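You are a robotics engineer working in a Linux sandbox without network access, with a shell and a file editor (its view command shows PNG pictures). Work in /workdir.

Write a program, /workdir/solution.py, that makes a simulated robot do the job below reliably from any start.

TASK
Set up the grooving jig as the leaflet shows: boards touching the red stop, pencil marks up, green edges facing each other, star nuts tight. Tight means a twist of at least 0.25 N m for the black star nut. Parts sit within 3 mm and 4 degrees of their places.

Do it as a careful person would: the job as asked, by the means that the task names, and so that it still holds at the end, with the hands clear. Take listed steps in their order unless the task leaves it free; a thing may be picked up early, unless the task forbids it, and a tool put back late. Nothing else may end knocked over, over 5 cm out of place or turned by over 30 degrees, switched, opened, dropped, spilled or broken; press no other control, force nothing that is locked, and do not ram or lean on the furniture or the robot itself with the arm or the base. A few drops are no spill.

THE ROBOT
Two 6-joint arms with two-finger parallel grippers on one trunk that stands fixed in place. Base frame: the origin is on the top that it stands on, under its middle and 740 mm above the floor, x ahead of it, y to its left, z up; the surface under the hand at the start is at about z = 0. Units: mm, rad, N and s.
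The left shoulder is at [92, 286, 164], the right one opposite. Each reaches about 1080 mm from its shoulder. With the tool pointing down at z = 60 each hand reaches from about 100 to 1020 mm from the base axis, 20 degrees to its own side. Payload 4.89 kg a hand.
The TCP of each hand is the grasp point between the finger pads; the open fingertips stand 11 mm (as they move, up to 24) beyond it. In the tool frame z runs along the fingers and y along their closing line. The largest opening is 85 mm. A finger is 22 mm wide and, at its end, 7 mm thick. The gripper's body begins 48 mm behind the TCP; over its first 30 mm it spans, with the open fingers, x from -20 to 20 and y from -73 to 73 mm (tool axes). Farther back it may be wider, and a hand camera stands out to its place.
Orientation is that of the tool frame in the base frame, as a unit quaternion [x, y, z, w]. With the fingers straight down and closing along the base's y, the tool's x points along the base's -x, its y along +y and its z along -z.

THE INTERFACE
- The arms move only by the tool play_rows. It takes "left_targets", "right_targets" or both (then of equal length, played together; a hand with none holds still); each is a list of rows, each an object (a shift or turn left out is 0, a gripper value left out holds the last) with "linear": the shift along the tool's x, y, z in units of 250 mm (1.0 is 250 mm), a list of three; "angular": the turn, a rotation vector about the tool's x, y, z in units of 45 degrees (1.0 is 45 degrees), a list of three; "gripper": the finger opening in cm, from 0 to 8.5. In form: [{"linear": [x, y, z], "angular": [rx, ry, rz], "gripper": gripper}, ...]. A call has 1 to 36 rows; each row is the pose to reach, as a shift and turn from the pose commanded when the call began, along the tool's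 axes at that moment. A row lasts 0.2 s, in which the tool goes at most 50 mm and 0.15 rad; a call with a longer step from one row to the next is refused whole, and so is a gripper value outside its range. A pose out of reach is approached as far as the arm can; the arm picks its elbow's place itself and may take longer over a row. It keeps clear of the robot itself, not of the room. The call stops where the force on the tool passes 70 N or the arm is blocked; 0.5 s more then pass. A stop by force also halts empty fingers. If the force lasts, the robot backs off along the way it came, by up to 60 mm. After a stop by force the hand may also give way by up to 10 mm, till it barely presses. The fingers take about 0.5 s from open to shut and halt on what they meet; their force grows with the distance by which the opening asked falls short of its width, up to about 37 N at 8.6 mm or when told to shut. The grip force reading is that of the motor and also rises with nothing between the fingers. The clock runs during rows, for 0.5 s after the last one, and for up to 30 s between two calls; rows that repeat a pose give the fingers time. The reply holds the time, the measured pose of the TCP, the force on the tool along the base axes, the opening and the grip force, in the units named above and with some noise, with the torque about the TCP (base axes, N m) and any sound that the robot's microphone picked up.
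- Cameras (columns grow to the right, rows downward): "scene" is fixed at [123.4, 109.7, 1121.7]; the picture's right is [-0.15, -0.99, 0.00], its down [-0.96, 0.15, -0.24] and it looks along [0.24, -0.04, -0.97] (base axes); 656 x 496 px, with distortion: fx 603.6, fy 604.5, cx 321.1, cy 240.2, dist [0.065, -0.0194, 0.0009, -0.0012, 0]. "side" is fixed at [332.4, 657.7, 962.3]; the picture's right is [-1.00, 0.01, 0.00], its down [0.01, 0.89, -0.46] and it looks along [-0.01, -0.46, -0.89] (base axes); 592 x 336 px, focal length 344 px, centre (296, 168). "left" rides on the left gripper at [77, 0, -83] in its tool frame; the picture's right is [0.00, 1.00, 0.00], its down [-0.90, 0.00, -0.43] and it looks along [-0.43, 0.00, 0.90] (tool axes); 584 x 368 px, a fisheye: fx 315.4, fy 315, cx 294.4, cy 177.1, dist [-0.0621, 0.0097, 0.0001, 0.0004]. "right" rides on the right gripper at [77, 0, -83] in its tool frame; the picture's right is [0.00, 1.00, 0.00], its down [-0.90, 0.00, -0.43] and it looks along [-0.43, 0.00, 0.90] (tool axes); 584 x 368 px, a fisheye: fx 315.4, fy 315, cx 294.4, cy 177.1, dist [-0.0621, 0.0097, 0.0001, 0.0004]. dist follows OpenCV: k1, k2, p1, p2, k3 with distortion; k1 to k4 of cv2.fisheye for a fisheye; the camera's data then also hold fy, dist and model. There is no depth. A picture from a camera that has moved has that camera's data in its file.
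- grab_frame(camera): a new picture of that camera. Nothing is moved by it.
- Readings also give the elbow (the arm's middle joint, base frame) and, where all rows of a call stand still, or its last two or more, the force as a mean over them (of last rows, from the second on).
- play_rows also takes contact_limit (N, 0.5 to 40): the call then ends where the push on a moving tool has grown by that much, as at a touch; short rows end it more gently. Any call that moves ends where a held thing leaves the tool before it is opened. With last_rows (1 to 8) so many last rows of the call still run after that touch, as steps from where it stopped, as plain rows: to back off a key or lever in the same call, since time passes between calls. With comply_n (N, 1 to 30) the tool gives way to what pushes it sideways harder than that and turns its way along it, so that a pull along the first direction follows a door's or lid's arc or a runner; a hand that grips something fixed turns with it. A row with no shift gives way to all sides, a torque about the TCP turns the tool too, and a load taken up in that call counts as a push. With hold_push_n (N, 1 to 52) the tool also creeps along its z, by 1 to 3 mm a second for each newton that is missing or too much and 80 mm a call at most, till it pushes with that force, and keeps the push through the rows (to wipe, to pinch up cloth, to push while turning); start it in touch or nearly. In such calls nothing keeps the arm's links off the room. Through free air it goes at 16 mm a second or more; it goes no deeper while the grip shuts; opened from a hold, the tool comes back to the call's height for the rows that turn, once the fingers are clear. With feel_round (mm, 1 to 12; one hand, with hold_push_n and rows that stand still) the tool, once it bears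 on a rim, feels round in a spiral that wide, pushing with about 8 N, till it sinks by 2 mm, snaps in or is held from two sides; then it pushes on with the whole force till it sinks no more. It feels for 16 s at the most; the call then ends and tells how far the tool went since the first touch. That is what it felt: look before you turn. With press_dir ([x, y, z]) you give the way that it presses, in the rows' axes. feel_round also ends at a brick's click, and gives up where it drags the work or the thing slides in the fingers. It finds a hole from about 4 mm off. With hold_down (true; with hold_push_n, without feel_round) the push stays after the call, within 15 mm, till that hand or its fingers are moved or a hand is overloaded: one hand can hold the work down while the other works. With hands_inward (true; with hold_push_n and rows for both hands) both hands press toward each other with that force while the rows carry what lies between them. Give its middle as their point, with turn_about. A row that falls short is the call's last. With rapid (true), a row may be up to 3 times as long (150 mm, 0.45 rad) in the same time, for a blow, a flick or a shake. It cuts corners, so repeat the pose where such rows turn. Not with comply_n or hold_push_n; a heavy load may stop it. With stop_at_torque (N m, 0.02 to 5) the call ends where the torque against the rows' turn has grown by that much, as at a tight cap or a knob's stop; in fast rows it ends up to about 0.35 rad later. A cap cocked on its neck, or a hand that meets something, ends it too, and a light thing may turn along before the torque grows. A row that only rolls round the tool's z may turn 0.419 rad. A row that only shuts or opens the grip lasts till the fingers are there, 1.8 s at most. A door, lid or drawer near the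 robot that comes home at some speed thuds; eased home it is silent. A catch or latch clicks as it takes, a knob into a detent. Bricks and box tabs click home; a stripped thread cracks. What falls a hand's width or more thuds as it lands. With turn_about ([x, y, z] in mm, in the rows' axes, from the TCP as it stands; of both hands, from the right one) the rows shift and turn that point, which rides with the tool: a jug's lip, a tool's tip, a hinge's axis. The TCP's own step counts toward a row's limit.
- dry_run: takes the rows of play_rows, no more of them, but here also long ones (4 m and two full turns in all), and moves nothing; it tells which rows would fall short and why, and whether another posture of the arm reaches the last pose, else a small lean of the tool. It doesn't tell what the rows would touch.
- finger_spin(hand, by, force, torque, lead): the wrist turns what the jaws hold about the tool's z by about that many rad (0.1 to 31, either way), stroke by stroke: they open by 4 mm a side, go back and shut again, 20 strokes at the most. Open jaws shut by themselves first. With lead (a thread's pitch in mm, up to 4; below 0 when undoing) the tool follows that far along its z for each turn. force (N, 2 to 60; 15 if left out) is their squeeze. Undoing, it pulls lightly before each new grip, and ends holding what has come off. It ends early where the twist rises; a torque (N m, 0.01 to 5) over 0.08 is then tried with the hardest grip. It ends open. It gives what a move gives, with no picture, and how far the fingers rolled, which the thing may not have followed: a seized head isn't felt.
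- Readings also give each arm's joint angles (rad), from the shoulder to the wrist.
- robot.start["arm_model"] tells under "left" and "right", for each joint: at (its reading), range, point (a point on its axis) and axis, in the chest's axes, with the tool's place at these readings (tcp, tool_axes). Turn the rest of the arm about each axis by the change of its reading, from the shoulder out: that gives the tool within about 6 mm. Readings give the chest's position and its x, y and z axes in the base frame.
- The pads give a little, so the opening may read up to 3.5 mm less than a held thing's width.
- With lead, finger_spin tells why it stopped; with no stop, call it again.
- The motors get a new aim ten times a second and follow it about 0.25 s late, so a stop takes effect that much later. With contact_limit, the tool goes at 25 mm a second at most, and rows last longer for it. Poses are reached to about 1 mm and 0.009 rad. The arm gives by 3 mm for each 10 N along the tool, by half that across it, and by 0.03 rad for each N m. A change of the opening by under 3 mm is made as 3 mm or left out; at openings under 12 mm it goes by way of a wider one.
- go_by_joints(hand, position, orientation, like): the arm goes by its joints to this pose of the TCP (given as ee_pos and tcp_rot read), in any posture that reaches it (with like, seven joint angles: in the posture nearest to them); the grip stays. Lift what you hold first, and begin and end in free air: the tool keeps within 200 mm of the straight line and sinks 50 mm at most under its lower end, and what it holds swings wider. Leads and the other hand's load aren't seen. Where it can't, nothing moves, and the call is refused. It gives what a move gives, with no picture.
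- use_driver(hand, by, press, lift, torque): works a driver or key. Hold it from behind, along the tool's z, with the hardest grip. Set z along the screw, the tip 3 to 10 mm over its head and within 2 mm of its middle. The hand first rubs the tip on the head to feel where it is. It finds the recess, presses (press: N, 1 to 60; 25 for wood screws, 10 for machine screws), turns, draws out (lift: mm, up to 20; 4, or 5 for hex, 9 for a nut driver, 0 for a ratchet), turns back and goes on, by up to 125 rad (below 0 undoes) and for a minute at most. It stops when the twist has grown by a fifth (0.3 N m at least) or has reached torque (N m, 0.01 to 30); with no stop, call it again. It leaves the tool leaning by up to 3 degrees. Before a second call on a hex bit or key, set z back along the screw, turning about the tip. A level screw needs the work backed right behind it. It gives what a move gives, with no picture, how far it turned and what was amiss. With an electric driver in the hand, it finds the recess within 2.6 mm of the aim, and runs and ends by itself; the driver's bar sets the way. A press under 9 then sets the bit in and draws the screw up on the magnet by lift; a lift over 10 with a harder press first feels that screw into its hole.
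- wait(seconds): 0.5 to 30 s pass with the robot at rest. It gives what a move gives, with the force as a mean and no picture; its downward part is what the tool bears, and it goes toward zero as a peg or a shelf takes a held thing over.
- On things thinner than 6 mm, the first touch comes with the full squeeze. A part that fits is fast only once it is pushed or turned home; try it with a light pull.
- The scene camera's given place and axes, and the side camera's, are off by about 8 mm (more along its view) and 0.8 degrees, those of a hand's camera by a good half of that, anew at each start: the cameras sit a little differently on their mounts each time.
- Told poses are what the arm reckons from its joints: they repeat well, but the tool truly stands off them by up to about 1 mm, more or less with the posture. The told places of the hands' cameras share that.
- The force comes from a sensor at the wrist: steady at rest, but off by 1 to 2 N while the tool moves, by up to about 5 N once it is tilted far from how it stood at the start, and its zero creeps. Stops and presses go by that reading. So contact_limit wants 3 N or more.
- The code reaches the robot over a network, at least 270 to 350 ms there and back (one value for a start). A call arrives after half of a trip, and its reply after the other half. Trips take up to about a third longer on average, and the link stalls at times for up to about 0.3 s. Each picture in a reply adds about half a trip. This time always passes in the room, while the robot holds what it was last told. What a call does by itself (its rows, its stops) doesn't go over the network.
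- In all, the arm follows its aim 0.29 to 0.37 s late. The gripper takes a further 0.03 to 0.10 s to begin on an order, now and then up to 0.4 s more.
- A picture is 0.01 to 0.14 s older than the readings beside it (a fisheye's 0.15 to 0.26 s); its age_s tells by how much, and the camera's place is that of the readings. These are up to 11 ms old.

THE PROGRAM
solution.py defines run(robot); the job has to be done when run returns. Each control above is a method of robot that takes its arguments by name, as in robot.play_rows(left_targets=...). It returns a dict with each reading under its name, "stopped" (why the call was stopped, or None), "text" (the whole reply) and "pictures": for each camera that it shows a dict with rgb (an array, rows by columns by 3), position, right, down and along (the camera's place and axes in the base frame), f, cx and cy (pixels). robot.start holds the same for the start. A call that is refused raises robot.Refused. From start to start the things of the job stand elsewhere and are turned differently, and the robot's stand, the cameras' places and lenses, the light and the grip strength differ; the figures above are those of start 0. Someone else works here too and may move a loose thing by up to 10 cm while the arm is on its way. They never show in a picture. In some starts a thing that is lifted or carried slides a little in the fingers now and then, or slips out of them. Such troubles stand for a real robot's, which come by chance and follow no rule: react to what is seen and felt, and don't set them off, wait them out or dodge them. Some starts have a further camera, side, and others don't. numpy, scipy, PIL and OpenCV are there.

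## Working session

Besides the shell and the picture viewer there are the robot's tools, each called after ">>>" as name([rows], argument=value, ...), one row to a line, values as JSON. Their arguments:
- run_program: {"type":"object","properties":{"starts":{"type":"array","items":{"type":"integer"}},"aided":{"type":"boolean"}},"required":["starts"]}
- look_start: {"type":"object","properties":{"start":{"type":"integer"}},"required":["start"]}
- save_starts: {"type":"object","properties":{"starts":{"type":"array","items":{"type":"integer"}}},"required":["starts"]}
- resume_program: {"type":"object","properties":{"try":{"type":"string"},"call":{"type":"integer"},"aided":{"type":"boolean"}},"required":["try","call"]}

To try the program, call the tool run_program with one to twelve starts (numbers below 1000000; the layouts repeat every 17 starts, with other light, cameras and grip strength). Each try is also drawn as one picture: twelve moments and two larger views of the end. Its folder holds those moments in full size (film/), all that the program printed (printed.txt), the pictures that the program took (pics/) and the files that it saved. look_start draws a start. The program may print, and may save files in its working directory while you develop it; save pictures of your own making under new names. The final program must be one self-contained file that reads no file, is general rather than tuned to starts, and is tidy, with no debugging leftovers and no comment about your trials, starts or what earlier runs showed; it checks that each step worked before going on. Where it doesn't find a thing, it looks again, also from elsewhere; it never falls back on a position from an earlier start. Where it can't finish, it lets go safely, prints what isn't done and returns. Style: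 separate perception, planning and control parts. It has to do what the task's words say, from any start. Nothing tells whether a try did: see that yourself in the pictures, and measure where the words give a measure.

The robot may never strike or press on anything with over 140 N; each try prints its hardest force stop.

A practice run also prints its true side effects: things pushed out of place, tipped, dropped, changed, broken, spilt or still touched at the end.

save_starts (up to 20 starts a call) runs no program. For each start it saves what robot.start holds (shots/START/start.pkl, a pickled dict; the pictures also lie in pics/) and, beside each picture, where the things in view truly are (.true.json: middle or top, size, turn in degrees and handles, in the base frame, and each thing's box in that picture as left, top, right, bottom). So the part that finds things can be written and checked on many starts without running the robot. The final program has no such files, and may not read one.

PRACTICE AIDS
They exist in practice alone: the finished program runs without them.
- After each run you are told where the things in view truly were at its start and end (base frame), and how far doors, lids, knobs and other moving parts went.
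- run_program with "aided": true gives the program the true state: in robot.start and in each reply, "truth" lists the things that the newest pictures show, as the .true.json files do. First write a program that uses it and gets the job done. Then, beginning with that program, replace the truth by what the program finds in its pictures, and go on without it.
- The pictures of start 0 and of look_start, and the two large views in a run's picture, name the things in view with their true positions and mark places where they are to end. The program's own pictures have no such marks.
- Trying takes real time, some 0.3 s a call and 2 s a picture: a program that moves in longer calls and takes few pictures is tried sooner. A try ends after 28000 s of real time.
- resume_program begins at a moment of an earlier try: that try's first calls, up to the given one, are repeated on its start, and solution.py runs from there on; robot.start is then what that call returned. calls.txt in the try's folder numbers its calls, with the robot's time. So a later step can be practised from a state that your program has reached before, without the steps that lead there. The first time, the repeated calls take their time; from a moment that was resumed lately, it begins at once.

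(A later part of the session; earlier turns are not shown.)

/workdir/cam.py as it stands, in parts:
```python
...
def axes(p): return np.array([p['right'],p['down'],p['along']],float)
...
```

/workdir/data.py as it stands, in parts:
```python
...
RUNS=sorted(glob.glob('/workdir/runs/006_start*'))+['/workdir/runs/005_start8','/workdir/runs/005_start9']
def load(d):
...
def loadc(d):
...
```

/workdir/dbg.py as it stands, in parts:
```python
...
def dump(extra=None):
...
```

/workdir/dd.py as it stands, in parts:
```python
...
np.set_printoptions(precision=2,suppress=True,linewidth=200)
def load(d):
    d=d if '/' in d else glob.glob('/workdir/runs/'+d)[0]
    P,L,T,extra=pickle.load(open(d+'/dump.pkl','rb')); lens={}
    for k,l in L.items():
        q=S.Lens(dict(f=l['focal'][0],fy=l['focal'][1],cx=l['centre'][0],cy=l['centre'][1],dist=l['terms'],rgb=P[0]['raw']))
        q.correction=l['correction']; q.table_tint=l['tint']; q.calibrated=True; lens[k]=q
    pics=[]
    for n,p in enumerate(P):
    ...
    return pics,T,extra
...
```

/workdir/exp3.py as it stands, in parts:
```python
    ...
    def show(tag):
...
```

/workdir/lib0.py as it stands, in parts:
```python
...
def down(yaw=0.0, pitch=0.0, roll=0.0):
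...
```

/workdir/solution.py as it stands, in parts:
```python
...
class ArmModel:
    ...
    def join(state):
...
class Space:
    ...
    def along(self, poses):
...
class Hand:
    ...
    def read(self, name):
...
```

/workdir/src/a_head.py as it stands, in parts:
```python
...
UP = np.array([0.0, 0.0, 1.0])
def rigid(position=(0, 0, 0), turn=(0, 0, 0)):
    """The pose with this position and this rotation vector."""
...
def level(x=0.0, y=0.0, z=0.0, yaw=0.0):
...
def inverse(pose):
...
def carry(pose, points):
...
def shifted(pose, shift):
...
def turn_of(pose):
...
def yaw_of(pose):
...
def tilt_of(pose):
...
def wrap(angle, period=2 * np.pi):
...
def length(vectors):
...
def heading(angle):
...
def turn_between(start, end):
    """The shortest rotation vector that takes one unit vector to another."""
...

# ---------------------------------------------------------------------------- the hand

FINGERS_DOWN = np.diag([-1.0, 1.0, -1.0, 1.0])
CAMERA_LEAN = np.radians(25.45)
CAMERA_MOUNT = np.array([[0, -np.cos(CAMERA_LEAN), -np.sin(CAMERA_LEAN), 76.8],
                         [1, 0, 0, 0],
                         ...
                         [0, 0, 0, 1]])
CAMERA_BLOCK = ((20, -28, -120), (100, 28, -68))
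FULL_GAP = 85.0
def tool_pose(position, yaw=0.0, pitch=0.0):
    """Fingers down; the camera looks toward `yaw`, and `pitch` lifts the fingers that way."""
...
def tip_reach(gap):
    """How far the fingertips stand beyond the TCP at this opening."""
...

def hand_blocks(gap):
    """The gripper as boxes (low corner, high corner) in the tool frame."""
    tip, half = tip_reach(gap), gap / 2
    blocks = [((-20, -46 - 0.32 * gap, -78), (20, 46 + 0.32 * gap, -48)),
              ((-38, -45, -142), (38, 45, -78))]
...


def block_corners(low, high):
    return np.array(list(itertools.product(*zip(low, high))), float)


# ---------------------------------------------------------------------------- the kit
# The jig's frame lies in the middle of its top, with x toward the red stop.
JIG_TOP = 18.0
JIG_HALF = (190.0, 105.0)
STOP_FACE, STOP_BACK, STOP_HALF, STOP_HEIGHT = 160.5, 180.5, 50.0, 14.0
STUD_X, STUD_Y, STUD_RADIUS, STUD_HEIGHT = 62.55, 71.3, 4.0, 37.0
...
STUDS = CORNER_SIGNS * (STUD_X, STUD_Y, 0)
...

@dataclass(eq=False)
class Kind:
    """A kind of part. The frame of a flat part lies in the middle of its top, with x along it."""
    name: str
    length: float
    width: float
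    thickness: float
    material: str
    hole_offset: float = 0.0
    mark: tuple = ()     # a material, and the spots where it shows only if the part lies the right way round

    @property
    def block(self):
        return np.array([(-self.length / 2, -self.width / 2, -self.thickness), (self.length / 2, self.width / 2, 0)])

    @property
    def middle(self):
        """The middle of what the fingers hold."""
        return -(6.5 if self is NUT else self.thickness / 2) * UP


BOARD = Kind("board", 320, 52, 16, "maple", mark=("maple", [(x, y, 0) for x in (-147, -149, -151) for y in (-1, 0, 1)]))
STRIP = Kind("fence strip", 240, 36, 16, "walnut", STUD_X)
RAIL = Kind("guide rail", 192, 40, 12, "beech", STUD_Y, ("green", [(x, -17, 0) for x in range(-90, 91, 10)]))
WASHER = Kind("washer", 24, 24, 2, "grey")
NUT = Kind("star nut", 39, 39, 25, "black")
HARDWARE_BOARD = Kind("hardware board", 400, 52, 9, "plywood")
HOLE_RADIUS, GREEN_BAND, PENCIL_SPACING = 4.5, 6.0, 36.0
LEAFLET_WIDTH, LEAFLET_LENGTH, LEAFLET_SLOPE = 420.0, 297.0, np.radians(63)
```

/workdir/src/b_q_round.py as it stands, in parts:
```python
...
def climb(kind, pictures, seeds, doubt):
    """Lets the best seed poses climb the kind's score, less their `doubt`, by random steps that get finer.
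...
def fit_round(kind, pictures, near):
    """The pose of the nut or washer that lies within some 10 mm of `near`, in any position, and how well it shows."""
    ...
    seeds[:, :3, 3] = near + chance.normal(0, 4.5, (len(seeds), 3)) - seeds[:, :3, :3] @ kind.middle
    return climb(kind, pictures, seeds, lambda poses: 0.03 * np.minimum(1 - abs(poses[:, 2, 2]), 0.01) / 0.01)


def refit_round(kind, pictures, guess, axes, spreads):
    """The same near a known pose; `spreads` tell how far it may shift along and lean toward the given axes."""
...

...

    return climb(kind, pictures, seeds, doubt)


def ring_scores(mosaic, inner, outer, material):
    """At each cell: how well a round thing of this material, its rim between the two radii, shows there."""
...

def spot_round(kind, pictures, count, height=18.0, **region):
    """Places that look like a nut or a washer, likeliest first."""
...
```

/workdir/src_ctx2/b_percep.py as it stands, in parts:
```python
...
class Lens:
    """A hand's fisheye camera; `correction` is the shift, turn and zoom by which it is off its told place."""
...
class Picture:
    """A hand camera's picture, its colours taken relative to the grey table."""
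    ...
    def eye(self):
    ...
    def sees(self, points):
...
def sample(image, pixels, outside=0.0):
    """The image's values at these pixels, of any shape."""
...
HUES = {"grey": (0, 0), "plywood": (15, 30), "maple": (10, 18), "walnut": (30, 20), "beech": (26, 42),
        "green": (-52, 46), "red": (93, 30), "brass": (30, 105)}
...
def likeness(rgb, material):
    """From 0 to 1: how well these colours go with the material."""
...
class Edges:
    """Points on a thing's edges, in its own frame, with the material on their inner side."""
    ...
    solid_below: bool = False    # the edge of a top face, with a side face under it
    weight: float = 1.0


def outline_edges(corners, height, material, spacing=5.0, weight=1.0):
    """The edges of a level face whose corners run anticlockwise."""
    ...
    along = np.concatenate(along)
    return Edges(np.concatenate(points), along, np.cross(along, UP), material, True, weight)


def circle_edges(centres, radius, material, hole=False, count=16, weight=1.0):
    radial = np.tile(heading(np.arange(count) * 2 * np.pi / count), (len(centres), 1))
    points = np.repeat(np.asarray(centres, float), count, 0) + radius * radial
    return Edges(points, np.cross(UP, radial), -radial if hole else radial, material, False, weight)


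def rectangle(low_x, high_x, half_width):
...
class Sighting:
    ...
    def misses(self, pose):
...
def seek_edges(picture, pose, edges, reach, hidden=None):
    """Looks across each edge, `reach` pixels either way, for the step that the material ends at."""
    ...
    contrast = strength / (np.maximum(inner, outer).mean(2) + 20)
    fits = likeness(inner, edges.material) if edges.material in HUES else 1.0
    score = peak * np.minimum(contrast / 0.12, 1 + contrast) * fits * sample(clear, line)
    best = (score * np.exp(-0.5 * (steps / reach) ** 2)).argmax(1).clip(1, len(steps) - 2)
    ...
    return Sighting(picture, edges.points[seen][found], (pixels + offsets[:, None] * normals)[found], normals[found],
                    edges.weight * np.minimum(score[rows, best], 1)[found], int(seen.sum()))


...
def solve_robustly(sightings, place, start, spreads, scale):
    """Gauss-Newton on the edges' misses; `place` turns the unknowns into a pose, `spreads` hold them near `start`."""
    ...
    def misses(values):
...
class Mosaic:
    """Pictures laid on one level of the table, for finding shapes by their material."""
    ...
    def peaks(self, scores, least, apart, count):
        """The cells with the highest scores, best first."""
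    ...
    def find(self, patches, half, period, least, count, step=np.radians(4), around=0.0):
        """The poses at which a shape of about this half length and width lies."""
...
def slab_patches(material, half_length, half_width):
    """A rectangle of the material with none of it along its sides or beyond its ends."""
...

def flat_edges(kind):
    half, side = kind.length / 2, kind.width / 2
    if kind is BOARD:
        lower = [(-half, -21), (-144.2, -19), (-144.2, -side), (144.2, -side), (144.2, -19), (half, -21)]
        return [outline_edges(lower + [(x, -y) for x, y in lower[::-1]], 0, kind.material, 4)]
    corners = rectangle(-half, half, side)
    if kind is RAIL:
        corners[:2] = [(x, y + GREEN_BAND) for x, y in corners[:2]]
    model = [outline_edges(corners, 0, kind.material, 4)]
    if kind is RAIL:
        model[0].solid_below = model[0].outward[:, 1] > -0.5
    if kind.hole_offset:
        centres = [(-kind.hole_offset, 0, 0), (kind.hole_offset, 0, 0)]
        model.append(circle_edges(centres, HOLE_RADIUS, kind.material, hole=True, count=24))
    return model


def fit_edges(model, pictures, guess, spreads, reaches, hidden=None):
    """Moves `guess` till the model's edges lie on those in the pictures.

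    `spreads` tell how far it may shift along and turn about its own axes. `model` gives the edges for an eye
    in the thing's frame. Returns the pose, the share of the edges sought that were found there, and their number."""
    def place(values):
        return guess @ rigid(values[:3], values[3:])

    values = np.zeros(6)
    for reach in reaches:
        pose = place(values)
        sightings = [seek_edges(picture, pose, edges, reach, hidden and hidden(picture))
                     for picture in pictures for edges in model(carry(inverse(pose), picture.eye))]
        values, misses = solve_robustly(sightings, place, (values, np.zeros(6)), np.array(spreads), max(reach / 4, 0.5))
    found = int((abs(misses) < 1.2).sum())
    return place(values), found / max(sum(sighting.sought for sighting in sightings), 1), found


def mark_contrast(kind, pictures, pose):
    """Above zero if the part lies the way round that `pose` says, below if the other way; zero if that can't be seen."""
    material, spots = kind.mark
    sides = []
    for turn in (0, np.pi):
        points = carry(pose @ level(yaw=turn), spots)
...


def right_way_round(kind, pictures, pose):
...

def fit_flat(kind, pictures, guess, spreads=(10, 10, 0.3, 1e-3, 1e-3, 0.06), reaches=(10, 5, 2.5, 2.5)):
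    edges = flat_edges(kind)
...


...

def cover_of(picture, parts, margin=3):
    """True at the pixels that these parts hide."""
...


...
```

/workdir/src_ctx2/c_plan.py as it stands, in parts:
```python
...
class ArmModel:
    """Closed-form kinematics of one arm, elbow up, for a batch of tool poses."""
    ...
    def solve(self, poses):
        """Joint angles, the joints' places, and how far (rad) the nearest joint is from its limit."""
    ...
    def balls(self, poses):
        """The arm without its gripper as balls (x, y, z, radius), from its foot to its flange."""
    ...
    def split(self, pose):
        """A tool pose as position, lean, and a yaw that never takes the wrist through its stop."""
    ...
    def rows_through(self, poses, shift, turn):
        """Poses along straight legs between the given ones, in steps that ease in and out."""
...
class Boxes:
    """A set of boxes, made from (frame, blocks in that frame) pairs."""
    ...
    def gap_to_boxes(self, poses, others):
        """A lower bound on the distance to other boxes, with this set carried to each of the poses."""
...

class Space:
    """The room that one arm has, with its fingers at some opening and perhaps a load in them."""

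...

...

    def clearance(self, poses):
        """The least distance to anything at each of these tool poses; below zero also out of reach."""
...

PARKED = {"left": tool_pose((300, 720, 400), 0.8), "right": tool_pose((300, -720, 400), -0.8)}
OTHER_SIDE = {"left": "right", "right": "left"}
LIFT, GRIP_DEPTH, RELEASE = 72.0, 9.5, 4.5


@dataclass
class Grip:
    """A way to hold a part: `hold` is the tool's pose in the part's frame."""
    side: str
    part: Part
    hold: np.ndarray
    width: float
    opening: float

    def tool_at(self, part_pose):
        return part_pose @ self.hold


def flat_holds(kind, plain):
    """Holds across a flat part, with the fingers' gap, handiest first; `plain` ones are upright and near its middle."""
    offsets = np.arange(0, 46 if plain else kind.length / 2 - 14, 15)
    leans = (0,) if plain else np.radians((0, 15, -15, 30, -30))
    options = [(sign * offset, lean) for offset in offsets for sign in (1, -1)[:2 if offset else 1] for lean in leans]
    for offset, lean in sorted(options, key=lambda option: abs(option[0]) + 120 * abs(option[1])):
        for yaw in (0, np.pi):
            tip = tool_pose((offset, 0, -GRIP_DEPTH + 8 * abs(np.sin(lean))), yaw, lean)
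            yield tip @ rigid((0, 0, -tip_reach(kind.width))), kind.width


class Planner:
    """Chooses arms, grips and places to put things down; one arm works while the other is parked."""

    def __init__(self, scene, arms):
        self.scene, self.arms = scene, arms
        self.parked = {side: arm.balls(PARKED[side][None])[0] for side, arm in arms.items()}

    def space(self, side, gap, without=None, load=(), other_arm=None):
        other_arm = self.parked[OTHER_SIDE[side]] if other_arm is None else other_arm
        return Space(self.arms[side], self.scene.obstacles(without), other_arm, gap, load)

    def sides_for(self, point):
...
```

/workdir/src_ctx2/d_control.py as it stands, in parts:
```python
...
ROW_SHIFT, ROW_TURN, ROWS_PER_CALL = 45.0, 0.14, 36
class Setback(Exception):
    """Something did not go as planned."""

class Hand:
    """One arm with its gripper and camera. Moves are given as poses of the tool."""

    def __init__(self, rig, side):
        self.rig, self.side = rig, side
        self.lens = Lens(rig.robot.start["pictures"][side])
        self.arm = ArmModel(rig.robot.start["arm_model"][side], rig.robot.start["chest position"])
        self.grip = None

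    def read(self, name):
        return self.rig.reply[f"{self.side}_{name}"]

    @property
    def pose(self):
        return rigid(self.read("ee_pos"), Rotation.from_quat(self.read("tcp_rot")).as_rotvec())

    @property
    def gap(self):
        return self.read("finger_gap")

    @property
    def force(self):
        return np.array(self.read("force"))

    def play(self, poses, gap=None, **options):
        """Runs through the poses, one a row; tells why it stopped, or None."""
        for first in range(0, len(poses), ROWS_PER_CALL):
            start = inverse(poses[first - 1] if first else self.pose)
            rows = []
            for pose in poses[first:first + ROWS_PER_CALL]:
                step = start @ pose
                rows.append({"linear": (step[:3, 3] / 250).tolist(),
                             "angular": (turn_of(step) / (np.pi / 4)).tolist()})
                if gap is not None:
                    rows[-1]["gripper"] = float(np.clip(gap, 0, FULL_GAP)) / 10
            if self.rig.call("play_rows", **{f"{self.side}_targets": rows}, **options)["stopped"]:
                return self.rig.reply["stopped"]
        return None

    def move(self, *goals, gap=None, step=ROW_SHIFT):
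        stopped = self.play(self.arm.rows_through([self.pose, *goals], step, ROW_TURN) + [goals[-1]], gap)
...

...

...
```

View /workdir/v/a.png

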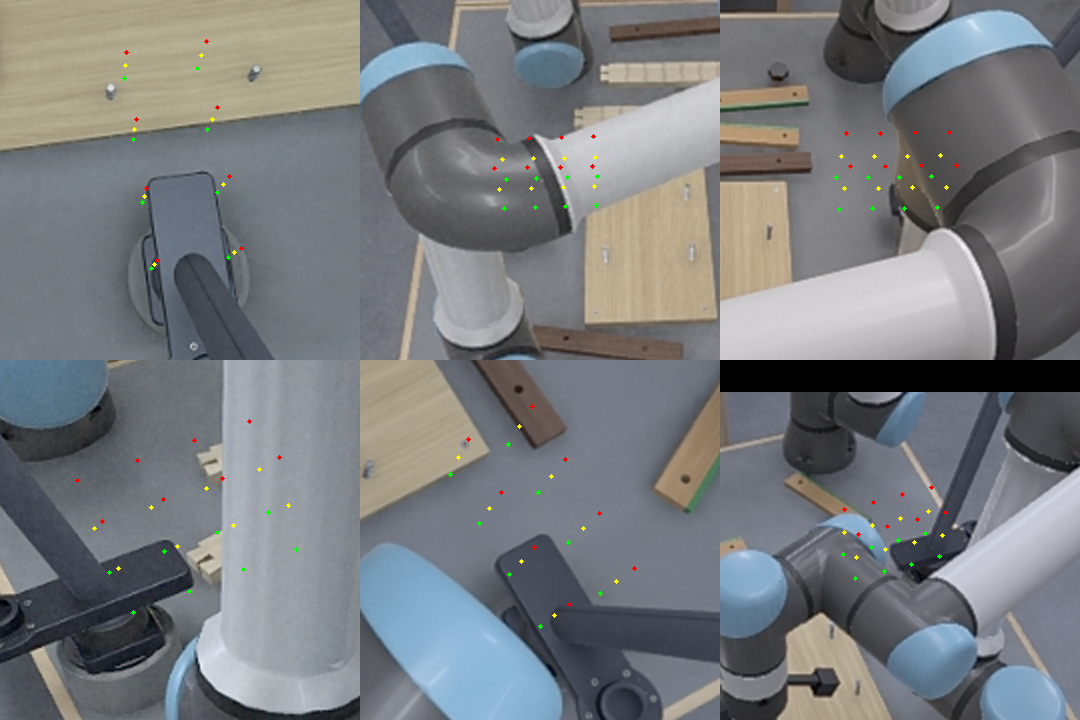

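```bash
cd /workdir && python3 - <<'E'
import re
s=open('src/a_head.py').read()
i=s.index('CAMERA_MOUNT = '); j=s.index('CAMERA_BLOCK')
s=s[:i]+s[j:]
s=s.replace('''def block_corners(low, high):
    return np.array(list(itertools.product(*zip(low, high))), float)


''','')
s=s.replace('''# ---------------------------------------------------------------------------- the hand
''','''def leant(pose, axis):
    """The pose, turned no more than it takes to bring its z onto `axis`."""
    return rigid(pose[:3, 3], turn_between(pose[:3, 2], axis)) @ shifted(pose, -pose[:3, 3])


# ---------------------------------------------------------------------------- the hand
''')
s=s.replace('''def hand_blocks(gap):''','''def slant_of(tool):
    """How far the fingers point away from straight down."""
    return np.pi - tilt_of(tool)


def hand_blocks(gap):''')
i=s.index('@dataclass(eq=False)\nclass Kind')
s=s[:i]+'''@dataclass(eq=False)
class Kind:
    """A kind of part. Its frame lies in the middle of its top, with x along it."""
    name: str
    length: float
    width: float
    thickness: float
    material: str = ""
    hole_offset: float = 0.0
    mark: tuple = ()      # a material, and the spots where it shows only if the part lies the right way round
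    discs: tuple = ()     # what a round part is made of: (radius, top, bottom)
    ridges: tuple = ()

    @property
    def block(self):
        return np.array([(-self.length / 2, -self.width / 2, -self.thickness), (self.length / 2, self.width / 2, 0)])

    @property
    def middle(self):
        """The middle of what the fingers hold."""
        return (self.discs[0][2] if self.discs else -self.thickness) / 2 * UP

    def solids(self, pose):
        """The part as (frame, boxes in that frame) pairs."""
        if not self.discs:
            return [(pose, [self.block, *self.ridges])]
        blocks = [((-radius, -0.35 * radius, bottom), (radius, 0.35 * radius, top)) for radius, top, bottom in self.discs]
        return [(pose @ level(yaw=turn * np.pi / 4), blocks) for turn in range(4)]

    def underside(self, pose):
        """The height of the part's lowest point."""
        if not self.discs:
            return carry(pose, list(itertools.product(*self.block.T)))[:, 2].min()
        return pose[2, 3] + min(height * pose[2, 2] - radius * length(pose[2, :2])
                                for radius, *heights in self.discs for height in heights)


BOARD = Kind("board", 320, 52, 16, "maple", mark=("maple", [(x, y, 0) for x in (-147, -149, -151) for y in (-1, 0, 1)]))
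STRIP = Kind("fence strip", 240, 36, 16, "walnut", STUD_X)
RAIL = Kind("guide rail", 192, 40, 12, "beech", STUD_Y, ("green", [(x, -17, 0) for x in range(-90, 91, 10)]))
WASHER = Kind("washer", 24, 24, 2, discs=((12, 0, -2),))
NUT = Kind("star nut", 39.5, 39.5, 25, discs=((19.75, 0, -13), (9.5, -13, -25)))
HARDWARE_BOARD = Kind("hardware board", 400, 52, 9, "plywood",
                      ridges=tuple(((x - 3, -18, 0), (x + 3, 18, 8)) for x in (-66, -22, 22, 66)))
HOLE_RADIUS, GREEN_BAND, PENCIL_SPACING, THREAD_PITCH = 4.5, 6.0, 36.0, 1.25
LEAFLET_WIDTH, LEAFLET_LENGTH, LEAFLET_SLOPE = 420.0, 297.0, np.radians(63)
'''
open('src/a_head.py','w').write(s)

s=open('src/b_percep.py').read()
i=s.index('def flat_edges(kind)'); j=s.index('def mark_contrast')
s=s[:i]+'''def flat_edges(kind):
    """The edges that run along the part, and those that tell how far along it lies."""
    half, side = kind.length / 2, kind.width / 2
    corners = rectangle(-half, half, side)
    if kind is BOARD:
        corners = [(-half, -21), (-144.2, -19), (-144.2, -side), (144.2, -side), (144.2, -19), (half, -21)]
        corners += [(x, -y) for x, y in corners[::-1]]
    if kind is RAIL:
        corners[:2] = [(x, y + GREEN_BAND) for x, y in corners[:2]]
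    outline = outline_edges(corners, 0, kind.material, 4)
    if kind is RAIL:
        outline.solid_below = outline.outward[:, 1] > -0.5
    lengthwise = abs(outline.along[:, 0]) > 0.7
    model = [outline.only(lengthwise), outline.only(~lengthwise)]
    if kind.hole_offset:
        centres = [(-kind.hole_offset, 0, 0), (kind.hole_offset, 0, 0)]
        model.append(circle_edges(centres, HOLE_RADIUS, kind.material, hole=True, count=24))
    return model


def fit_flat(kind, pictures, guess, spreads, reaches, covers=()):
    """Moves `guess` till the part's edges lie on those in the pictures, where the parts in `covers` don't hide them.

    `spreads` tell how far it may shift along and turn about its own axes.
    Returns the pose and the share of its edges that were found there."""
    def place(values):
        return guess @ rigid(values[:3], values[3:])

    model, values = flat_edges(kind), np.zeros(6)
    hidden = [cover_of(picture, covers) for picture in pictures]
    for reach in reaches:
        groups = [[seek_edges(picture, place(values), edges, reach, cover) for picture, cover in zip(pictures, hidden)]
                  for edges in model]
        values, _ = solve_robustly(sum(groups, []), place, (values, np.zeros(6)), np.array(spreads), max(reach / 4, 0.5))
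    pose = place(values)
    counts = np.array([np.sum([((abs(one.misses(pose)) < 1.2).sum(), one.sought) for one in group], 0) for group in groups])
    weights = np.minimum(counts[:, 1], 8) * (2, 1, 1)[:len(counts)]
    return pose, weights @ (counts[:, 0] / np.maximum(counts[:, 1], 1)) / max(weights.sum(), 16)


'''+s[j:]
i=s.index('def fit_flat(kind, pictures, guess, spreads=(10'); j=s.index('def cover_of')
s=s[:i]+'''def fit_lying(kind, pictures, guess):
    """Fits a flat part that lies on the table or, failing that, on top of something."""
    flat = level(*guess[:2, 3], kind.thickness, yaw_of(guess))
    fits = [fit_flat(kind, pictures, flat, (10, 10, 0.3, 1e-3, 1e-3, 0.06), (10, 5, 2.5, 2.5))]
    if fits[0][1] < 0.7:
        starts = [guess] + [shifted(flat, rise * UP) @ rigid(turn=(0, slope / kind.length, 0)) for rise, slope in
                            ((18, 0), (34, 0), (50, 0), (14, 28), (14, -28), (28, 56), (28, -56), (42, 36), (42, -36))]
        for start in starts:
            pose, share = fit_flat(kind, pictures, start, (15, 15, 10, 0.15, 0.1, 0.08), (24, 12, 6, 3, 2.5))
            fits.append((pose, share - 0.05))
    return max(fits, key=lambda fit: fit[1])


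def find_flat(kind, pictures, count, height, **region):
    """Up to `count` parts of this kind with their tops near `height`: (pose, how well it shows) pairs."""
    half = (kind.length / 2, kind.width / 2 - (GREEN_BAND / 2 if kind is RAIL else 0))
    found = []
    for pose in Mosaic(pictures, height, **region).find(slab_patches(kind.material, *half), half, np.pi, 0.35, count):
        views = [picture for picture in pictures if picture.sees(carry(pose, [(x, 0, 0) for x in (-60, 0, 60)])).any()]
        if kind is RAIL:
            ways = [pose @ level(yaw=turn) @ level(y=-GREEN_BAND / 2) for turn in (0, np.pi)]
            fits = [fit for fit in (fit_lying(kind, views, way) for way in ways) if mark_contrast(kind, views, fit[0]) > 0.2]
        else:
            fits = [fit_lying(kind, views, pose)] if views else []
        found += [(right_way_round(kind, views, pose), share) for pose, share in sorted(fits, key=lambda fit: -fit[1])[:1]]
    return found


def fit_held_flat(kind, picture, guess):
    """Fits a flat part between the fingers, where it may have slid or swung."""
    def fit(start):
        return fit_flat(kind, [picture], start, (6, 1.5, 2.5, 0.01, 0.06, 0.012), (12, 6, 3, 2.5))

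    best = fit(guess)
    if best[1] < 0.7:
        pads = picture.tool @ rigid((0, 0, tip_reach(kind.width) - 5))
        for swing, slide in itertools.product(np.radians(np.arange(-35, 36, 7)), (0, -14, 14, -30, 30)):
            pose, share = fit(pads @ rigid(turn=(0, swing, 0)) @ inverse(pads) @ guess @ level(x=slide))
            best = max(best, (pose, share - 0.05), key=lambda fit: fit[1])
    return best


'''+s[j:]
s=s.replace('''    weight: float = 1.0


def outline_edges(corners, height, material, spacing=5.0, weight=1.0):''','''
    def only(self, chosen):
        solid_below = np.resize(self.solid_below, chosen.shape)[chosen]
        return Edges(self.points[chosen], self.along[chosen], self.outward[chosen], self.material, solid_below)


def outline_edges(corners, height, material, spacing=5.0):''')
s=s.replace("material, True, weight)","material, True)").replace("hole=False, count=16, weight=1.0)","hole=False, count=16)").replace("radial, material, False, weight)","radial, material)")
s=s.replace("edges.weight * np.minimum(score","np.minimum(score")
s=s.replace("    fits = likeness(inner, edges.material) if edges.material in HUES else 1.0\n","")
s=s.replace("1 + contrast) * fits * sample(clear, line)","1 + contrast) * likeness(inner, edges.material) * sample(clear, line)")
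open('src/b_percep.py','w').write(s)

s=open('src/b_q_round.py').read()
s=s.replace('''    return climb(kind, pictures, seeds, doubt)
''','''    pose, score = climb(kind, pictures, seeds, doubt)
    return leant(shifted(guess, pose[:3, 3] - guess[:3, 3]), pose[:3, 2]), score
''')
s=s.replace('''lambda poses: 0.03 * np.minimum(1 - abs(poses[:, 2, 2]), 0.01) / 0.01)''','''lambda poses: 3 * np.minimum(1 - abs(poses[:, 2, 2]), 0.01))''')
s=s[:s.index('def spot_round')]+'''def find_round(kind, pictures, count, height, **region):
    """Up to `count` nuts or washers near `height`: (pose, how well it shows) pairs."""
    mosaic = Mosaic(pictures, height, cell=2 if kind is NUT else 1.5, **region)
    scores = ring_scores(mosaic, 14, 23, 0) if kind is NUT else ring_scores(mosaic, 10, 14, 2)
    found = []
    for cell in mosaic.peaks(scores, 0.2, lambda cell: length(mosaic.points - mosaic.points[cell]) < 0.8 * kind.width, count):
        spot = mosaic.points[cell]
        views = [picture for picture in pictures if picture.sees(spot + heading(np.arange(5.0)) * kind.width / 2).sum() > 3]
        if views:
            found.append(fit_round(kind, sorted(views, key=lambda picture: length(picture.eye - spot))[:3], spot))
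    return found


# ---------------------------------------------------------------------------- any part

LEAST_SCORES = {WASHER: 0.68, NUT: 0.68}
LEAST_SHARE = 0.45


def shows(kind, score, lenience=0.0):
    return score > LEAST_SCORES.get(kind, LEAST_SHARE) - lenience


def find_parts(kind, pictures, count, height, **region):
    """The poses of the parts of this kind that show near `height`, the clearest first."""
    found = (find_round if kind.discs else find_flat)(kind, pictures, count, height, **region)
    return [pose for pose, score in sorted(found, key=lambda fit: -fit[1]) if shows(kind, score)]


def measure_lying(kind, pictures, guess):
    """The pose of a part near `guess`, from close views of it, or None if it isn't there."""
    pose, score = fit_round(kind, pictures, carry(guess, kind.middle)) if kind.discs else fit_lying(kind, pictures, guess)
    if kind.discs and tilt_of(pose) < (0.06 if kind is NUT else 0.1):
        pose = leant(pose, UP)
    return right_way_round(kind, pictures, pose) if shows(kind, score) else None


def measure_again(kind, picture, guess):
    """The pose of a part that was measured a moment ago, or None if it isn't there any more."""
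    if kind.discs:
        pose, score = refit_round(kind, [picture], guess, np.eye(3), (2, 2, 0.5, 0.01, 0.01, 0.01))
    else:
        pose, score = fit_flat(kind, [picture], guess, (3, 3, 0.5, 1e-3, 1e-3, 0.02), (8, 4, 2.5, 2.5))
    return pose if shows(kind, score, 0.12) else None


def measure_held(kind, picture, guess):
    """The pose of the part between the fingers, or None if it doesn't show."""
    if kind.discs:
        pose, score = refit_round(kind, [picture], guess, picture.tool[:3, :3], (2.5, 0.4, 1.5, 0.15, 0.02, 0.15))
    else:
        pose, score = fit_held_flat(kind, picture, guess)
    return pose if shows(kind, score, 0.15 if kind.discs else 0.0) else None
'''
open('src/b_q_round.py','w').write(s)
E
sed -i 's/p.get(.tool.,t@S.inverse(S.CAMERA_MOUNT))/p["tool"]/' dd.py; ./build.sh; cat > t_flat2.py <<'E'
from data import *
import time,sys
from solution import *
KIND={'maple':BOARD,'strip':STRIP,'rail':RAIL,'hardware':HARDWARE_BOARD}
for d in RUNS[int(sys.argv[1])::2]:
    s,pics,T,jig=loadc(d); ps=[p for p in pics if p.tag=='survey']; out=[]; t=time.time()
    for n,k in KIND.items():
        W=[np.array(t['centre'],float) for t in T if n in t['name']]
        for pose,sh in find_flat(k,ps,4,k.thickness,centre=(340,0),half=(400,680)):
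            e=min(length(w[:2]-pose[:2,3]) for w in W)
            out.append('%s %.2f'%(n[:2],sh)+('' if e<3 else '(!%.0f)'%e)+('' if abs(pose[2,3]-k.thickness)<1 else '(z%.1f)'%pose[2,3]))
    print(s,'%.1fs'%(time.time()-t),' '.join(out))
E
export OMP_NUM_THREADS=1; python3 t_flat2.py 0 > /tmp/a.txt & python3 t_flat2.py 1 > /tmp/b.txt; wait; cat /tmp/a.txt /tmp/b.txt; python3 -c "
import pickle; P,L,T,_=pickle.load(open('runs/007_start4/dump.pkl','rb')); print(P[0].keys())"
```

```text
1 5.2s ma 1.00 ma 1.00 st 0.99 st 0.97(z15.0) ra 0.95 ra 0.87 ha 1.00 ha 0.50(!258)(z19.3) ha 0.48(!100)(z14.9) ha 0.35(!233)(z6.1)
16 5.3s ma 1.00 ma 1.00 st 0.98 st 0.99 ra 0.98 ra 0.99 ha 0.92 ha 0.52(!245)(z17.7) ha 0.51(!87)(z17.0) ha 0.29(!199)(z11.2)
32 5.4s ma 0.95 ma 1.00 st 0.95 st 0.87 ra 0.95 ra 0.96 ha 0.97 ha 0.54(!242)(z24.3) ha 0.52(!86)(z19.9) ha 0.49(!230)(z45.6)
40 6.8s ma 1.00 ma 0.99 st 0.97 st 0.93(z14.7) ra 0.94(z10.4) ra 0.89 ha 0.95 ha 0.47(!84)(z1.9) ha 0.52(!245)(z12.2) ha 0.40(!215)(z45.4)
7 5.3s ma 1.00 ma 1.00 st 0.99 st 0.98 ra 0.96 ra 0.98 ha 0.91 ha 0.51(!272)(z19.4) ha 0.50(!115)(z21.5) ha 0.42(!244)(z48.9)
9 4.8s ma 1.00 ma 1.00 st 0.96 st 0.93 ra 0.99 ra 0.96 ha 0.95 ha 0.53(!87)(z40.5) ha 0.59(!261)(z4.3) ha 0.53(!232)(z43.4)
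14 5.2s ma 1.00 ma 1.00 st 0.97 st 0.97(z14.4) ra 0.94 ra 0.96(z10.8) ha 1.00 ha 0.55(!87)(z20.2) ha 0.51(!242)(z23.2) ha 0.40(!214)(z50.9)
3 5.3s ma 1.00 ma 1.00 st 0.95 st 0.94(z14.5) ra 0.93 ra 0.97(z10.7) ha 0.88 ha 0.54(!99)(z1.4) ha 0.52(!256)(z18.9) ha 0.27(!138)
36 6.6s ma 1.00 ma 1.00 st 0.94 st 0.97(z14.8) ra 0.97(z10.9) ra 0.80(z10.8) ha 0.85 ha 0.56(!244)(z20.9) ha 0.51(!87)(z17.5) ha 0.38(!211)(z36.6)
51 5.9s ma 1.00 ma 1.00 st 0.97 st 0.96 ra 0.97 ra 0.97 ha 0.89 ha 0.50(!88)(z21.7) ha 0.49(!244)(z21.2) ha 0.34(!217)(z44.2)
8 5.1s ma 1.00 ma 1.00 st 0.98 st 0.96(z14.9) ra 0.98(z10.4) ra 0.94(z10.5) ha 0.93 ha 0.51(!78)(z47.9) ha 0.57(!248)(z1.3) ha 0.44(!219)(z47.7)
dict_keys(['raw', 'told', 'gap', 'balls', 'side'])
```

```bash
cd /workdir && python3 - <<'E'
s=open('src/b_percep.py').read()
s=s.replace("(10, 10, 0.3, 1e-3, 1e-3, 0.06)","(10, 10, 1e-3, 1e-5, 1e-5, 0.06)")
open('src/b_percep.py','w').write(s)
s=open('src/b_q_round.py').read()
s=s.replace("(3, 3, 0.5, 1e-3, 1e-3, 0.02)","(3, 3, 1e-3, 1e-5, 1e-5, 0.02)").replace("LEAST_SHARE = 0.45","LEAST_SHARE = 0.6").replace("shows(kind, score, 0.15 if kind.discs else 0.0)","shows(kind, score, 0.15)")
open('src/b_q_round.py','w').write(s)
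s=open('dd.py').read()
s=s.replace('p["tool"]',"p['tool'] if 'tool' in p else t@S.inverse(CM)").replace("def load(d):","L_=S.CAMERA_LEAN; CM=np.array([[0,-np.cos(L_),-np.sin(L_),76.8],[1,0,0,0],[0,-np.sin(L_),np.cos(L_),-83.6],[0,0,0,1]])\ndef load(d):")
open('dd.py','w').write(s)

s=open('src/c_plan.py').read()
i=s.index('@dataclass(eq=False)\nclass Part'); j=s.index('class Space')
s=s[:i]+'''@dataclass(eq=False)
class Part:
    kind: Kind
    pose: np.ndarray
    placed: bool = False

    @property
    def middle(self):
        return carry(self.pose, self.kind.middle)


@dataclass(eq=False)
class Slot:
    """A place in the jig, in the jig's frame; the part fits as well at each of the `turns`."""
    kind: Kind
    pose: np.ndarray
    turns: tuple = (0.0,)
    part: Part = None


def leaflet_slots():
    """The places of the parts, in the order in which the leaflet fills them."""
    any_way, stack = tuple(np.arange(12) * np.pi / 6), BOARD.thickness + RAIL.thickness
    return ([Slot(BOARD, level(STOP_FACE - BOARD.length / 2, sign * BOARD.width / 2, BOARD.thickness)) for sign in (1, -1)]
            + [Slot(STRIP, level(0, sign * STUD_Y, STRIP.thickness), (0.0, np.pi)) for sign in (1, -1)]
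            + [Slot(RAIL, level(sign * STUD_X, 0, stack, -sign * np.pi / 2)) for sign in (1, -1)]
            + [Slot(WASHER, level(*stud[:2], stack + WASHER.thickness), any_way) for stud in STUDS]
            + [Slot(NUT, level(*stud[:2], stack + WASHER.thickness + NUT.thickness), any_way) for stud in STUDS])


class Scene:
    """What is known to be on the table."""

    TABLE = ((-2000, -2000, -100), (2000, 2000, 0))
    MAST = [((-150, -52, 0), (75, 52, 150)), ((-60, -45, 0), (45, 45, 1100))]
    UNSEEN = [((100, -800, 0), (900, 800, 70)), ((560, -450, 0), (900, 450, 270))]
    JIG_BLOCKS = [((-JIG_HALF[0], -JIG_HALF[1], -JIG_TOP), (*JIG_HALF, 0)),
                  ((STOP_FACE, -STOP_HALF, 0), (STOP_BACK, STOP_HALF, STOP_HEIGHT))]
    STUD_BLOCKS = [(stud - (STUD_RADIUS, STUD_RADIUS, 0), stud + (STUD_RADIUS, STUD_RADIUS, STUD_HEIGHT)) for stud in STUDS]

    def __init__(self):
        self.jig = self.leaflet = None
        self.parts, self.slots = [], leaflet_slots()

    @property
    def placed(self):
        return [part for part in self.parts if part.placed]

    def loose(self, kind):
        return [part for part in self.parts if part.kind is kind and not part.placed]

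    def slots_of(self, kind):
        return [slot for slot in self.slots if slot.kind is kind]

    def missing(self, kind):
        """How many parts of this kind are still to be found."""
        wanted = sum(slot.part is None for slot in self.slots_of(kind)) if self.slots_of(kind) else 1
        return wanted - len(self.loose(kind))

    def add(self, kind, poses):
        """Notes parts at these poses, as far as they are new and wanted."""
        for part in (Part(kind, pose) for pose in poses):
            known = [other for other in self.parts if other.kind is kind or other.kind is NUT and kind is WASHER]
            if self.missing(kind) > 0 and all(length(other.middle - part.middle) > 0.7 * other.kind.width for other in known):
                self.parts.append(part)

    def things(self, without=None):
        """All that stands on the table, as (frame, boxes in that frame) pairs."""
        groups = [(np.eye(4), self.MAST)]
        if self.leaflet is None:
            return groups + [(np.eye(4), self.UNSEEN)]
        half = LEAFLET_WIDTH / 2 + 5
        groups += [(self.jig, self.JIG_BLOCKS + self.STUD_BLOCKS),
                   (self.leaflet @ rigid(turn=(0, -LEAFLET_SLOPE, 0)), ((0, -half, -200), (LEAFLET_LENGTH, half, 3)))]
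        return groups + [group for part in self.parts if part is not without for group in part.kind.solids(part.pose)]

    def obstacles(self, without=None):
        return Boxes([(np.eye(4), self.TABLE)] + self.things(without))


'''+s[j:]
i=s.index('PARKED = {')
s=s[:i]+'''PARKED = {"left": tool_pose((300, 720, 400), 0.8), "right": tool_pose((300, -720, 400), -0.8)}
OTHER_SIDE = {"left": "right", "right": "left"}
GRIP_DEPTH, RELEASE, MOST_SLANT = 9.5, 4.5, np.radians(56)
WORK_AREA = {"centre": (340, 0), "half": (400, 650)}


def lift_for(kind):
    """How high a part is lifted: over all that lies about, and a long part higher, as it may swing."""
    return 72 + 0.09 * kind.length


@dataclass
class Grip:
    """A way to hold a part: `hold` is the tool's pose in the part's frame."""
    side: str
    part: Part
    hold: np.ndarray
    opening: float

    def tool_at(self, part_pose):
        return part_pose @ self.hold


def hold_with_tips_at(kind, tips):
    return tips @ rigid((0, 0, -tip_reach(kind.width)))


def flat_holds(kind, plain):
    """Holds across a flat part, handiest first; `plain` ones are upright and near its middle."""
    offsets = np.arange(0, 46 if plain else kind.length / 2 - 14, 15)
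    leans = (0,) if plain else np.radians((0, 15, -15, 30, -30))
    options = itertools.product(np.r_[offsets, -offsets[1:]], leans, (GRIP_DEPTH, GRIP_DEPTH - 2), (0, np.pi))
    for offset, lean, depth, yaw in sorted(options, key=lambda one: abs(one[0]) + 120 * abs(one[1]) - 20 * one[2]):
        yield hold_with_tips_at(kind, tool_pose((offset, 0, 8 * abs(np.sin(lean)) - depth), yaw, lean))


def straight_holds(kind):
    """Holds along a round part's axis. A nut is best taken between its lobes; a washer that lies flat, by the very tips."""
    yaws = np.radians(np.add.outer((0, 30, 15, 45), np.arange(0, 360, 60))).ravel()
    for depth, yaw in itertools.product((13, 10) if kind is NUT else (4.5, 0.2), yaws):
        yield hold_with_tips_at(kind, tool_pose((0, 0, -depth), yaw))


def fitting_holds(kind):
    """The holds in which a part can be fitted to the jig."""
    return list(straight_holds(kind) if kind.discs else flat_holds(kind, True))


def righting_holds(part):
    """Holds on a nut's rim with the fingers level, those first that lie nearest to its axis."""
    axis = part.pose[:3, 2]
    yaws = np.arange(12) * np.pi / 6 if abs(axis[2]) > 0.97 else np.arctan2(axis[1], axis[0]) + np.array([0, np.pi])
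    holds = []
    for yaw, pitch in itertools.product(yaws, np.radians((0, 12, -12, 24, -24, 35, -35, 45, -45, 55, -55))):
        for aside, beyond in ((0, 6.5), (4, 5), (-4, 5), (7, 3), (-7, 3)):
            tips = tool_pose(part.middle, yaw, pitch) @ rigid((aside, 0, beyond))
            holds.append(hold_with_tips_at(part.kind, inverse(part.pose) @ tips))
    return sorted(holds, key=lambda hold: round(slant_of(hold) / 0.1))


def resting_poses(grip):
    """Ways in which the held part can lie at the origin, as lists: upright first, then a nut on its side and on its rim."""
    kind = grip.part.kind
    square = level(yaw=-np.arctan2(-grip.hold[0, 1], grip.hold[1, 1]))
    for tilt in np.radians((0, 49, 86) if kind is NUT else (0,)):
        poses = [rigid(turn=(0, sign * tilt, 0)) @ square for sign in ((1, -1) if tilt else (1,))]
        poses = [shifted(pose, -kind.underside(pose) * UP) for pose in poses if slant_of(grip.tool_at(pose)) < MOST_SLANT]
        yield [level(yaw=turn * np.pi / 4) @ pose for pose in poses for turn in range(8)]


class Planner:
    """Chooses arms, viewpoints, grips and places to put things down; one arm works while the other is parked."""

    def __init__(self, scene, arms):
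        self.scene, self.arms = scene, arms
        self.parked = {side: arm.balls(PARKED[side][None])[0] for side, arm in arms.items()}
        self.working, self.failed_grips = "right", []

    def space(self, side, gap, without=None, load=(), other_arm=None):
        other_arm = self.parked[OTHER_SIDE[side]] if other_arm is None else other_arm
        return Space(self.arms[side], self.scene.obstacles(without), other_arm, gap, load)

    def sides_for(self, point):
        """The arms, the handier one first."""
        def awkwardness(side):
            return abs(length((point - self.arms[side].base)[:2]) - 450) - 120 * (side == self.working)

        return sorted(self.arms, key=awkwardness)

    def viewpoints(self, point, height, count, facing=0.0):
        """An arm, and up to `count` poses about `height` over the point from which its camera sees it from different sides."""
        yaws = facing + np.radians((0, 90, -90, 45, -45, 135, -135, 180))
        for extra, back, pitch in ((0, 0, 0), (30, 60, 0), (30, -80, -0.45), (120, 0, -0.2), (120, 110, 0.15), (120, -150, -0.6)):
            poses = np.array([tool_pose(point + (height + extra) * UP - back * heading(yaw), yaw, pitch) for yaw in yaws])
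            for side in self.sides_for(point):
                free = np.flatnonzero(self.space(side, FULL_GAP).clearance(poses) > Space.MARGIN + 3)
                if len(free) >= count:
                    others = sorted(free[1:], key=lambda k: abs(abs(wrap(yaws[k] - yaws[free[0]])) - 1.6))
                    return side, list(poses[[free[0], *others][:count]])
        return self.working, []

    def reachable(self, space, poses, lift):
        """Yields the indices of the tool poses that can be come down to from `lift` above."""
        for index, pose in enumerate(poses):
            column = np.array([shifted(pose, height * UP) for height in (0, 20, 45, lift)])
            if space.arm.solve(column)[2].min() > 0.08 and all(space.clearance(part).min() > 1.2 for part in (column[:1], column[1:])):
                yield index

    def reaches(self, side, pose, gap, part=None, lift=72):
        return bool(list(self.reachable(self.space(side, gap, part), [pose], lift)))

    def has_failed(self, tool):
        return any(length((tool - failed)[:3, 3]) < 6 and abs(tool[:3, 1] @ failed[:3, 1]) > 0.98 for failed in self.failed_grips)

    def grips(self, part, holds):
        """Yields the grips by which the part can be taken, in the order of the holds."""
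        kind, sides = part.kind, self.sides_for(part.middle)
        spaces = {side: self.space(side, kind.width + 6, part) for side in sides}
        for hold, side in itertools.product(holds, sides):
            tool = part.pose @ hold
            if slant_of(tool) < MOST_SLANT and not self.has_failed(tool) and list(self.reachable(spaces[side], [tool], lift_for(kind))):
                spare = next((spare for spare in (18, 12) if self.reaches(side, tool, kind.width + spare, part)), 6)
                yield Grip(side, part, hold, kind.width + spare)

    def landings(self, grip, places):
        """Yields those of the places where the grip can put the part down."""
        space = self.space(grip.side, grip.part.kind.width + RELEASE, grip.part)
        for index in self.reachable(space, (grip.tool_at(place) for place in places), lift_for(grip.part.kind)):
            yield places[index]

    def transfer(self, part, places):
        """A grip that takes the part straight to one of the places, and that place; or None."""
        for grip in itertools.islice(self.grips(part, fitting_holds(part.kind)), 60):
            if part.kind is NUT and not self.can_spin(grip.side, grip.tool_at(places[0]), part):
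                continue
            start = self.arms[grip.side].split(grip.tool_at(part.pose))[6]
            handiest = sorted(places, key=lambda place: abs(self.arms[grip.side].split(grip.tool_at(place))[6] - start / 2))
            for place in self.landings(grip, handiest):
                return grip, place
        return None

    def can_spin(self, side, tool, part):
        """Whether this arm has room to turn its wrist at the tool's pose, or as much as the other has."""
        poses = [tool @ level(yaw=turn * np.pi / 8) for turn in range(16)]
        room = {one: (self.space(one, 58, part).clearance(poses) > 3).sum() for one in self.arms}
        return room[side] >= room[OTHER_SIDE[side]]

    def free_places(self, part, poses):
        """The poses, moved to where the part lies well clear of all else and within easy reach; the best first."""
        spots = np.mgrid[220:541:32, -544:545:32, 0:1].reshape(3, -1).T
        feet = np.array([arm.base * (1, 1, 0) for arm in self.arms.values()])
        spots = spots[length(spots[:, None] - feet).min(1) > 230]
        others = Boxes(self.scene.things(part) + [(level(*foot), ((-85, -85, 0), (85, 85, 100))) for foot in feet]
                       + [(np.eye(4), ((0, y, 0), (900, y + 10, 100))) for y in (-650, 640)])
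        options = []
        for pose in poses:
            places = np.array([shifted(pose, spot) for spot in spots])
            room = Boxes([(np.eye(4), part.kind.block)]).gap_to_boxes(places, others)
            cost = length(spots[:, :2] - part.middle[:2]) - 6 * np.minimum(room, 70)
            options += [(cost[k], places[k]) for k in np.argsort(cost)[:16] if room[k] > 20]
        return [place for _, place in sorted(options, key=lambda option: option[0])]

    def resting_place(self, grip):
        """A free place on the table for the held part, as upright as the grip allows; or None."""
        for poses in resting_poses(grip):
            for place in self.landings(grip, self.free_places(grip.part, poses)):
                return place
        return None

    def regrip(self, part, places):
        """A grip, and a place on the table from where the part is better to take than it is now; or None."""
        holds = righting_holds(part) if part.kind is NUT else fitting_holds(WASHER) if part.kind is WASHER else flat_holds(part.kind, False)
        grips = list(itertools.islice(self.grips(part, holds), 40))
        for rank in range(3 if part.kind is NUT else 1):
            for grip in grips:
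                poses = list(resting_poses(grip))[rank]
                if poses and (rank == 0 or tilt_of(poses[0]) < tilt_of(part.pose) - 0.3):
                    for place in itertools.islice(self.landings(grip, self.free_places(part, poses)), 8):
                        if rank or self.transfer_from(part, place, places):
                            return grip, place
        return None

    def transfer_from(self, part, pose, places):
        """The transfer that there would be if the part lay at this pose."""
        now, part.pose = part.pose, pose
        plan, part.pose = self.transfer(part, places), now
        return plan
'''
open('src/c_plan.py','w').write(s)

s=open('src/d_control.py').read()
i=s.index('class Hand:')
s=s[:i]+'''class Hand:
    """One arm with its gripper and camera. Moves are given as poses of the tool."""

    def __init__(self, rig, side):
        self.rig, self.side = rig, side
        self.lens = Lens(rig.robot.start["pictures"][side])
        self.arm = ArmModel(rig.robot.start["arm_model"][side], rig.robot.start["chest position"])
        self.aim, self.grip = self.pose, None

    def read(self, name):
        return self.rig.reply[f"{self.side}_{name}"]

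    @property
    def pose(self):
        return rigid(self.read("ee_pos"), Rotation.from_quat(self.read("tcp_rot")).as_rotvec())

    @property
    def gap(self):
        return self.read("finger_gap")

    @property
    def holds(self):
        return self.grip is not None and abs(self.gap - self.grip.part.kind.width) < 5

    def track_aim(self, goal):
        """Rows count from the pose last commanded, which the arm meets but for a little friction."""
        miss = inverse(goal) @ self.pose
        share = 0.25 if length(miss[:3, 3]) < 0.9 and length(turn_of(miss)) < 0.008 else 1.0
        self.aim = goal @ rigid(share * miss[:3, 3], share * turn_of(miss))

    def play(self, poses, gap=None, **options):
        """Runs through the poses, one a row; tells why it stopped, or None."""
        for first in range(0, len(poses), ROWS_PER_CALL):
            batch = poses[first:first + ROWS_PER_CALL]
            steps = inverse(poses[first - 1] if first else self.aim) @ np.array(batch)
            opening = {} if gap is None else {"gripper": float(np.clip(gap, 0, FULL_GAP)) / 10}
            rows = [{"linear": (step[:3, 3] / 250).tolist(), "angular": (turn_of(step) / (np.pi / 4)).tolist(), **opening}
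                    for step in steps]
            stopped = self.rig.call("play_rows", **{f"{self.side}_targets": rows}, **options)["stopped"]
            self.track_aim(batch[-1])
            if stopped:
                return stopped
        return None

    def move(self, *goals, gap=None, step=ROW_SHIFT):
        stopped = self.play(self.arm.rows_through([self.aim, *goals], step, ROW_TURN) + [goals[-1]], gap)
        if stopped:
            raise Setback(stopped)

    def feel(self, goal, force=4.0, step=4.0):
        """Moves gently toward the goal; tells whether something stopped the tool."""
        return bool(self.play(self.arm.rows_through([self.aim, goal], step, ROW_TURN), contact_limit=force))

    def rise(self, height, gap=None):
        self.move(shifted(self.aim, height * UP), gap=gap, step=25)

    def set_gap(self, gap):
        self.play([self.aim] * 2, gap)

    def feel_for_hole(self, force):
        self.play([self.aim] * 3, hold_push_n=force, feel_round=3)
        self.aim = self.pose

    def spin(self, angle, torque):
        """Turns a nut with the fingers; tells how far they rolled and whether the twist reached the torque."""
        reply = self.rig.call("finger_spin", hand=self.side, by=angle, force=15, torque=torque,
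                              lead=THREAD_PITCH * np.sign(angle))
        self.aim = self.pose
        return abs(reply["fingers rolled"]), "torque asked for" in (reply["stopped"] or "")

    def look(self):
        data = self.rig.call("grab_frame", camera=self.side)["pictures"][self.side]
        return Picture(data, self.lens, self.pose, self.gap, self.rig.arm_balls())


class Rig:
    """The robot, its newest readings and its two hands."""

    def __init__(self, robot):
        self.robot, self.reply = robot, robot.start
        self.hands = {side: Hand(self, side) for side in PARKED}

    def call(self, name, **arguments):
        try:
            reply = getattr(self.robot, name)(**arguments)
        except self.robot.Refused as refusal:
            raise Setback(f"the robot refused: {refusal}") from refusal
        self.reply = {**self.reply, **reply}
        return reply

    def arm_balls(self, sides=PARKED):
        return np.concatenate([self.hands[side].arm.balls(self.hands[side].pose[None])[0] for side in sides])
'''
open('src/d_control.py','w').write(s)
E
grep -n "STOP" runs/007_start4/log.txt | grep spin | head -3 | cut -c1-330; grep -c "" runs/007_start4/log.txt; grep -n "torque asked" runs/007_start4/log.txt | head -3 | cut -c1-330
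```

```text
514:  #338 t764.8 finger_spin l 0r {'by': 31, 'force': 15, 'torque': 0.4, 'lead': 1.25} <258.60 -57.60 87.50 y83.52 t178.96> F [-0.1  0.6 -0.2] T [-0.1   0.    0.02] gap 58.0 0.1 STOP the twist at the wrist rose to the torque asked for
541:  #340 t778.2 finger_spin l 0r {'by': 31, 'force': 15, 'torque': 0.4, 'lead': 1.25} <258.90 -57.70 87.30 y76.93 t179.08> F [ 0.1  1.  -0.4] T [-0.16  0.    0.02] gap 58.0 0.0 STOP the twist at the wrist rose to the torque asked for
644:  #367 t972.2 finger_spin r 0r {'by': 31, 'force': 15, 'torque': 0.4, 'lead': 1.25} <401.00 -58.00 85.20 y-148.90 t179.54> F [ 0.2 -0.4  0.4] T [0.08 0.04 0.03] gap 58.0 0.1 STOP the twist at the wrist rose to the torque asked for
862
514:  #338 t764.8 finger_spin l 0r {'by': 31, 'force': 15, 'torque': 0.4, 'lead': 1.25} <258.60 -57.60 87.50 y83.52 t178.96> F [-0.1  0.6 -0.2] T [-0.1   0.    0.02] gap 58.0 0.1 STOP the twist at the wrist rose to the torque asked for
539:stopped: the twist at the wrist rose to the torque asked for
541:  #340 t778.2 finger_spin l 0r {'by': 31, 'force': 15, 'torque': 0.4, 'lead': 1.25} <258.90 -57.70 87.30 y76.93 t179.08> F [ 0.1  1.  -0.4] T [-0.16  0.    0.02] gap 58.0 0.0 STOP the twist at the wrist rose to the torque asked for
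```

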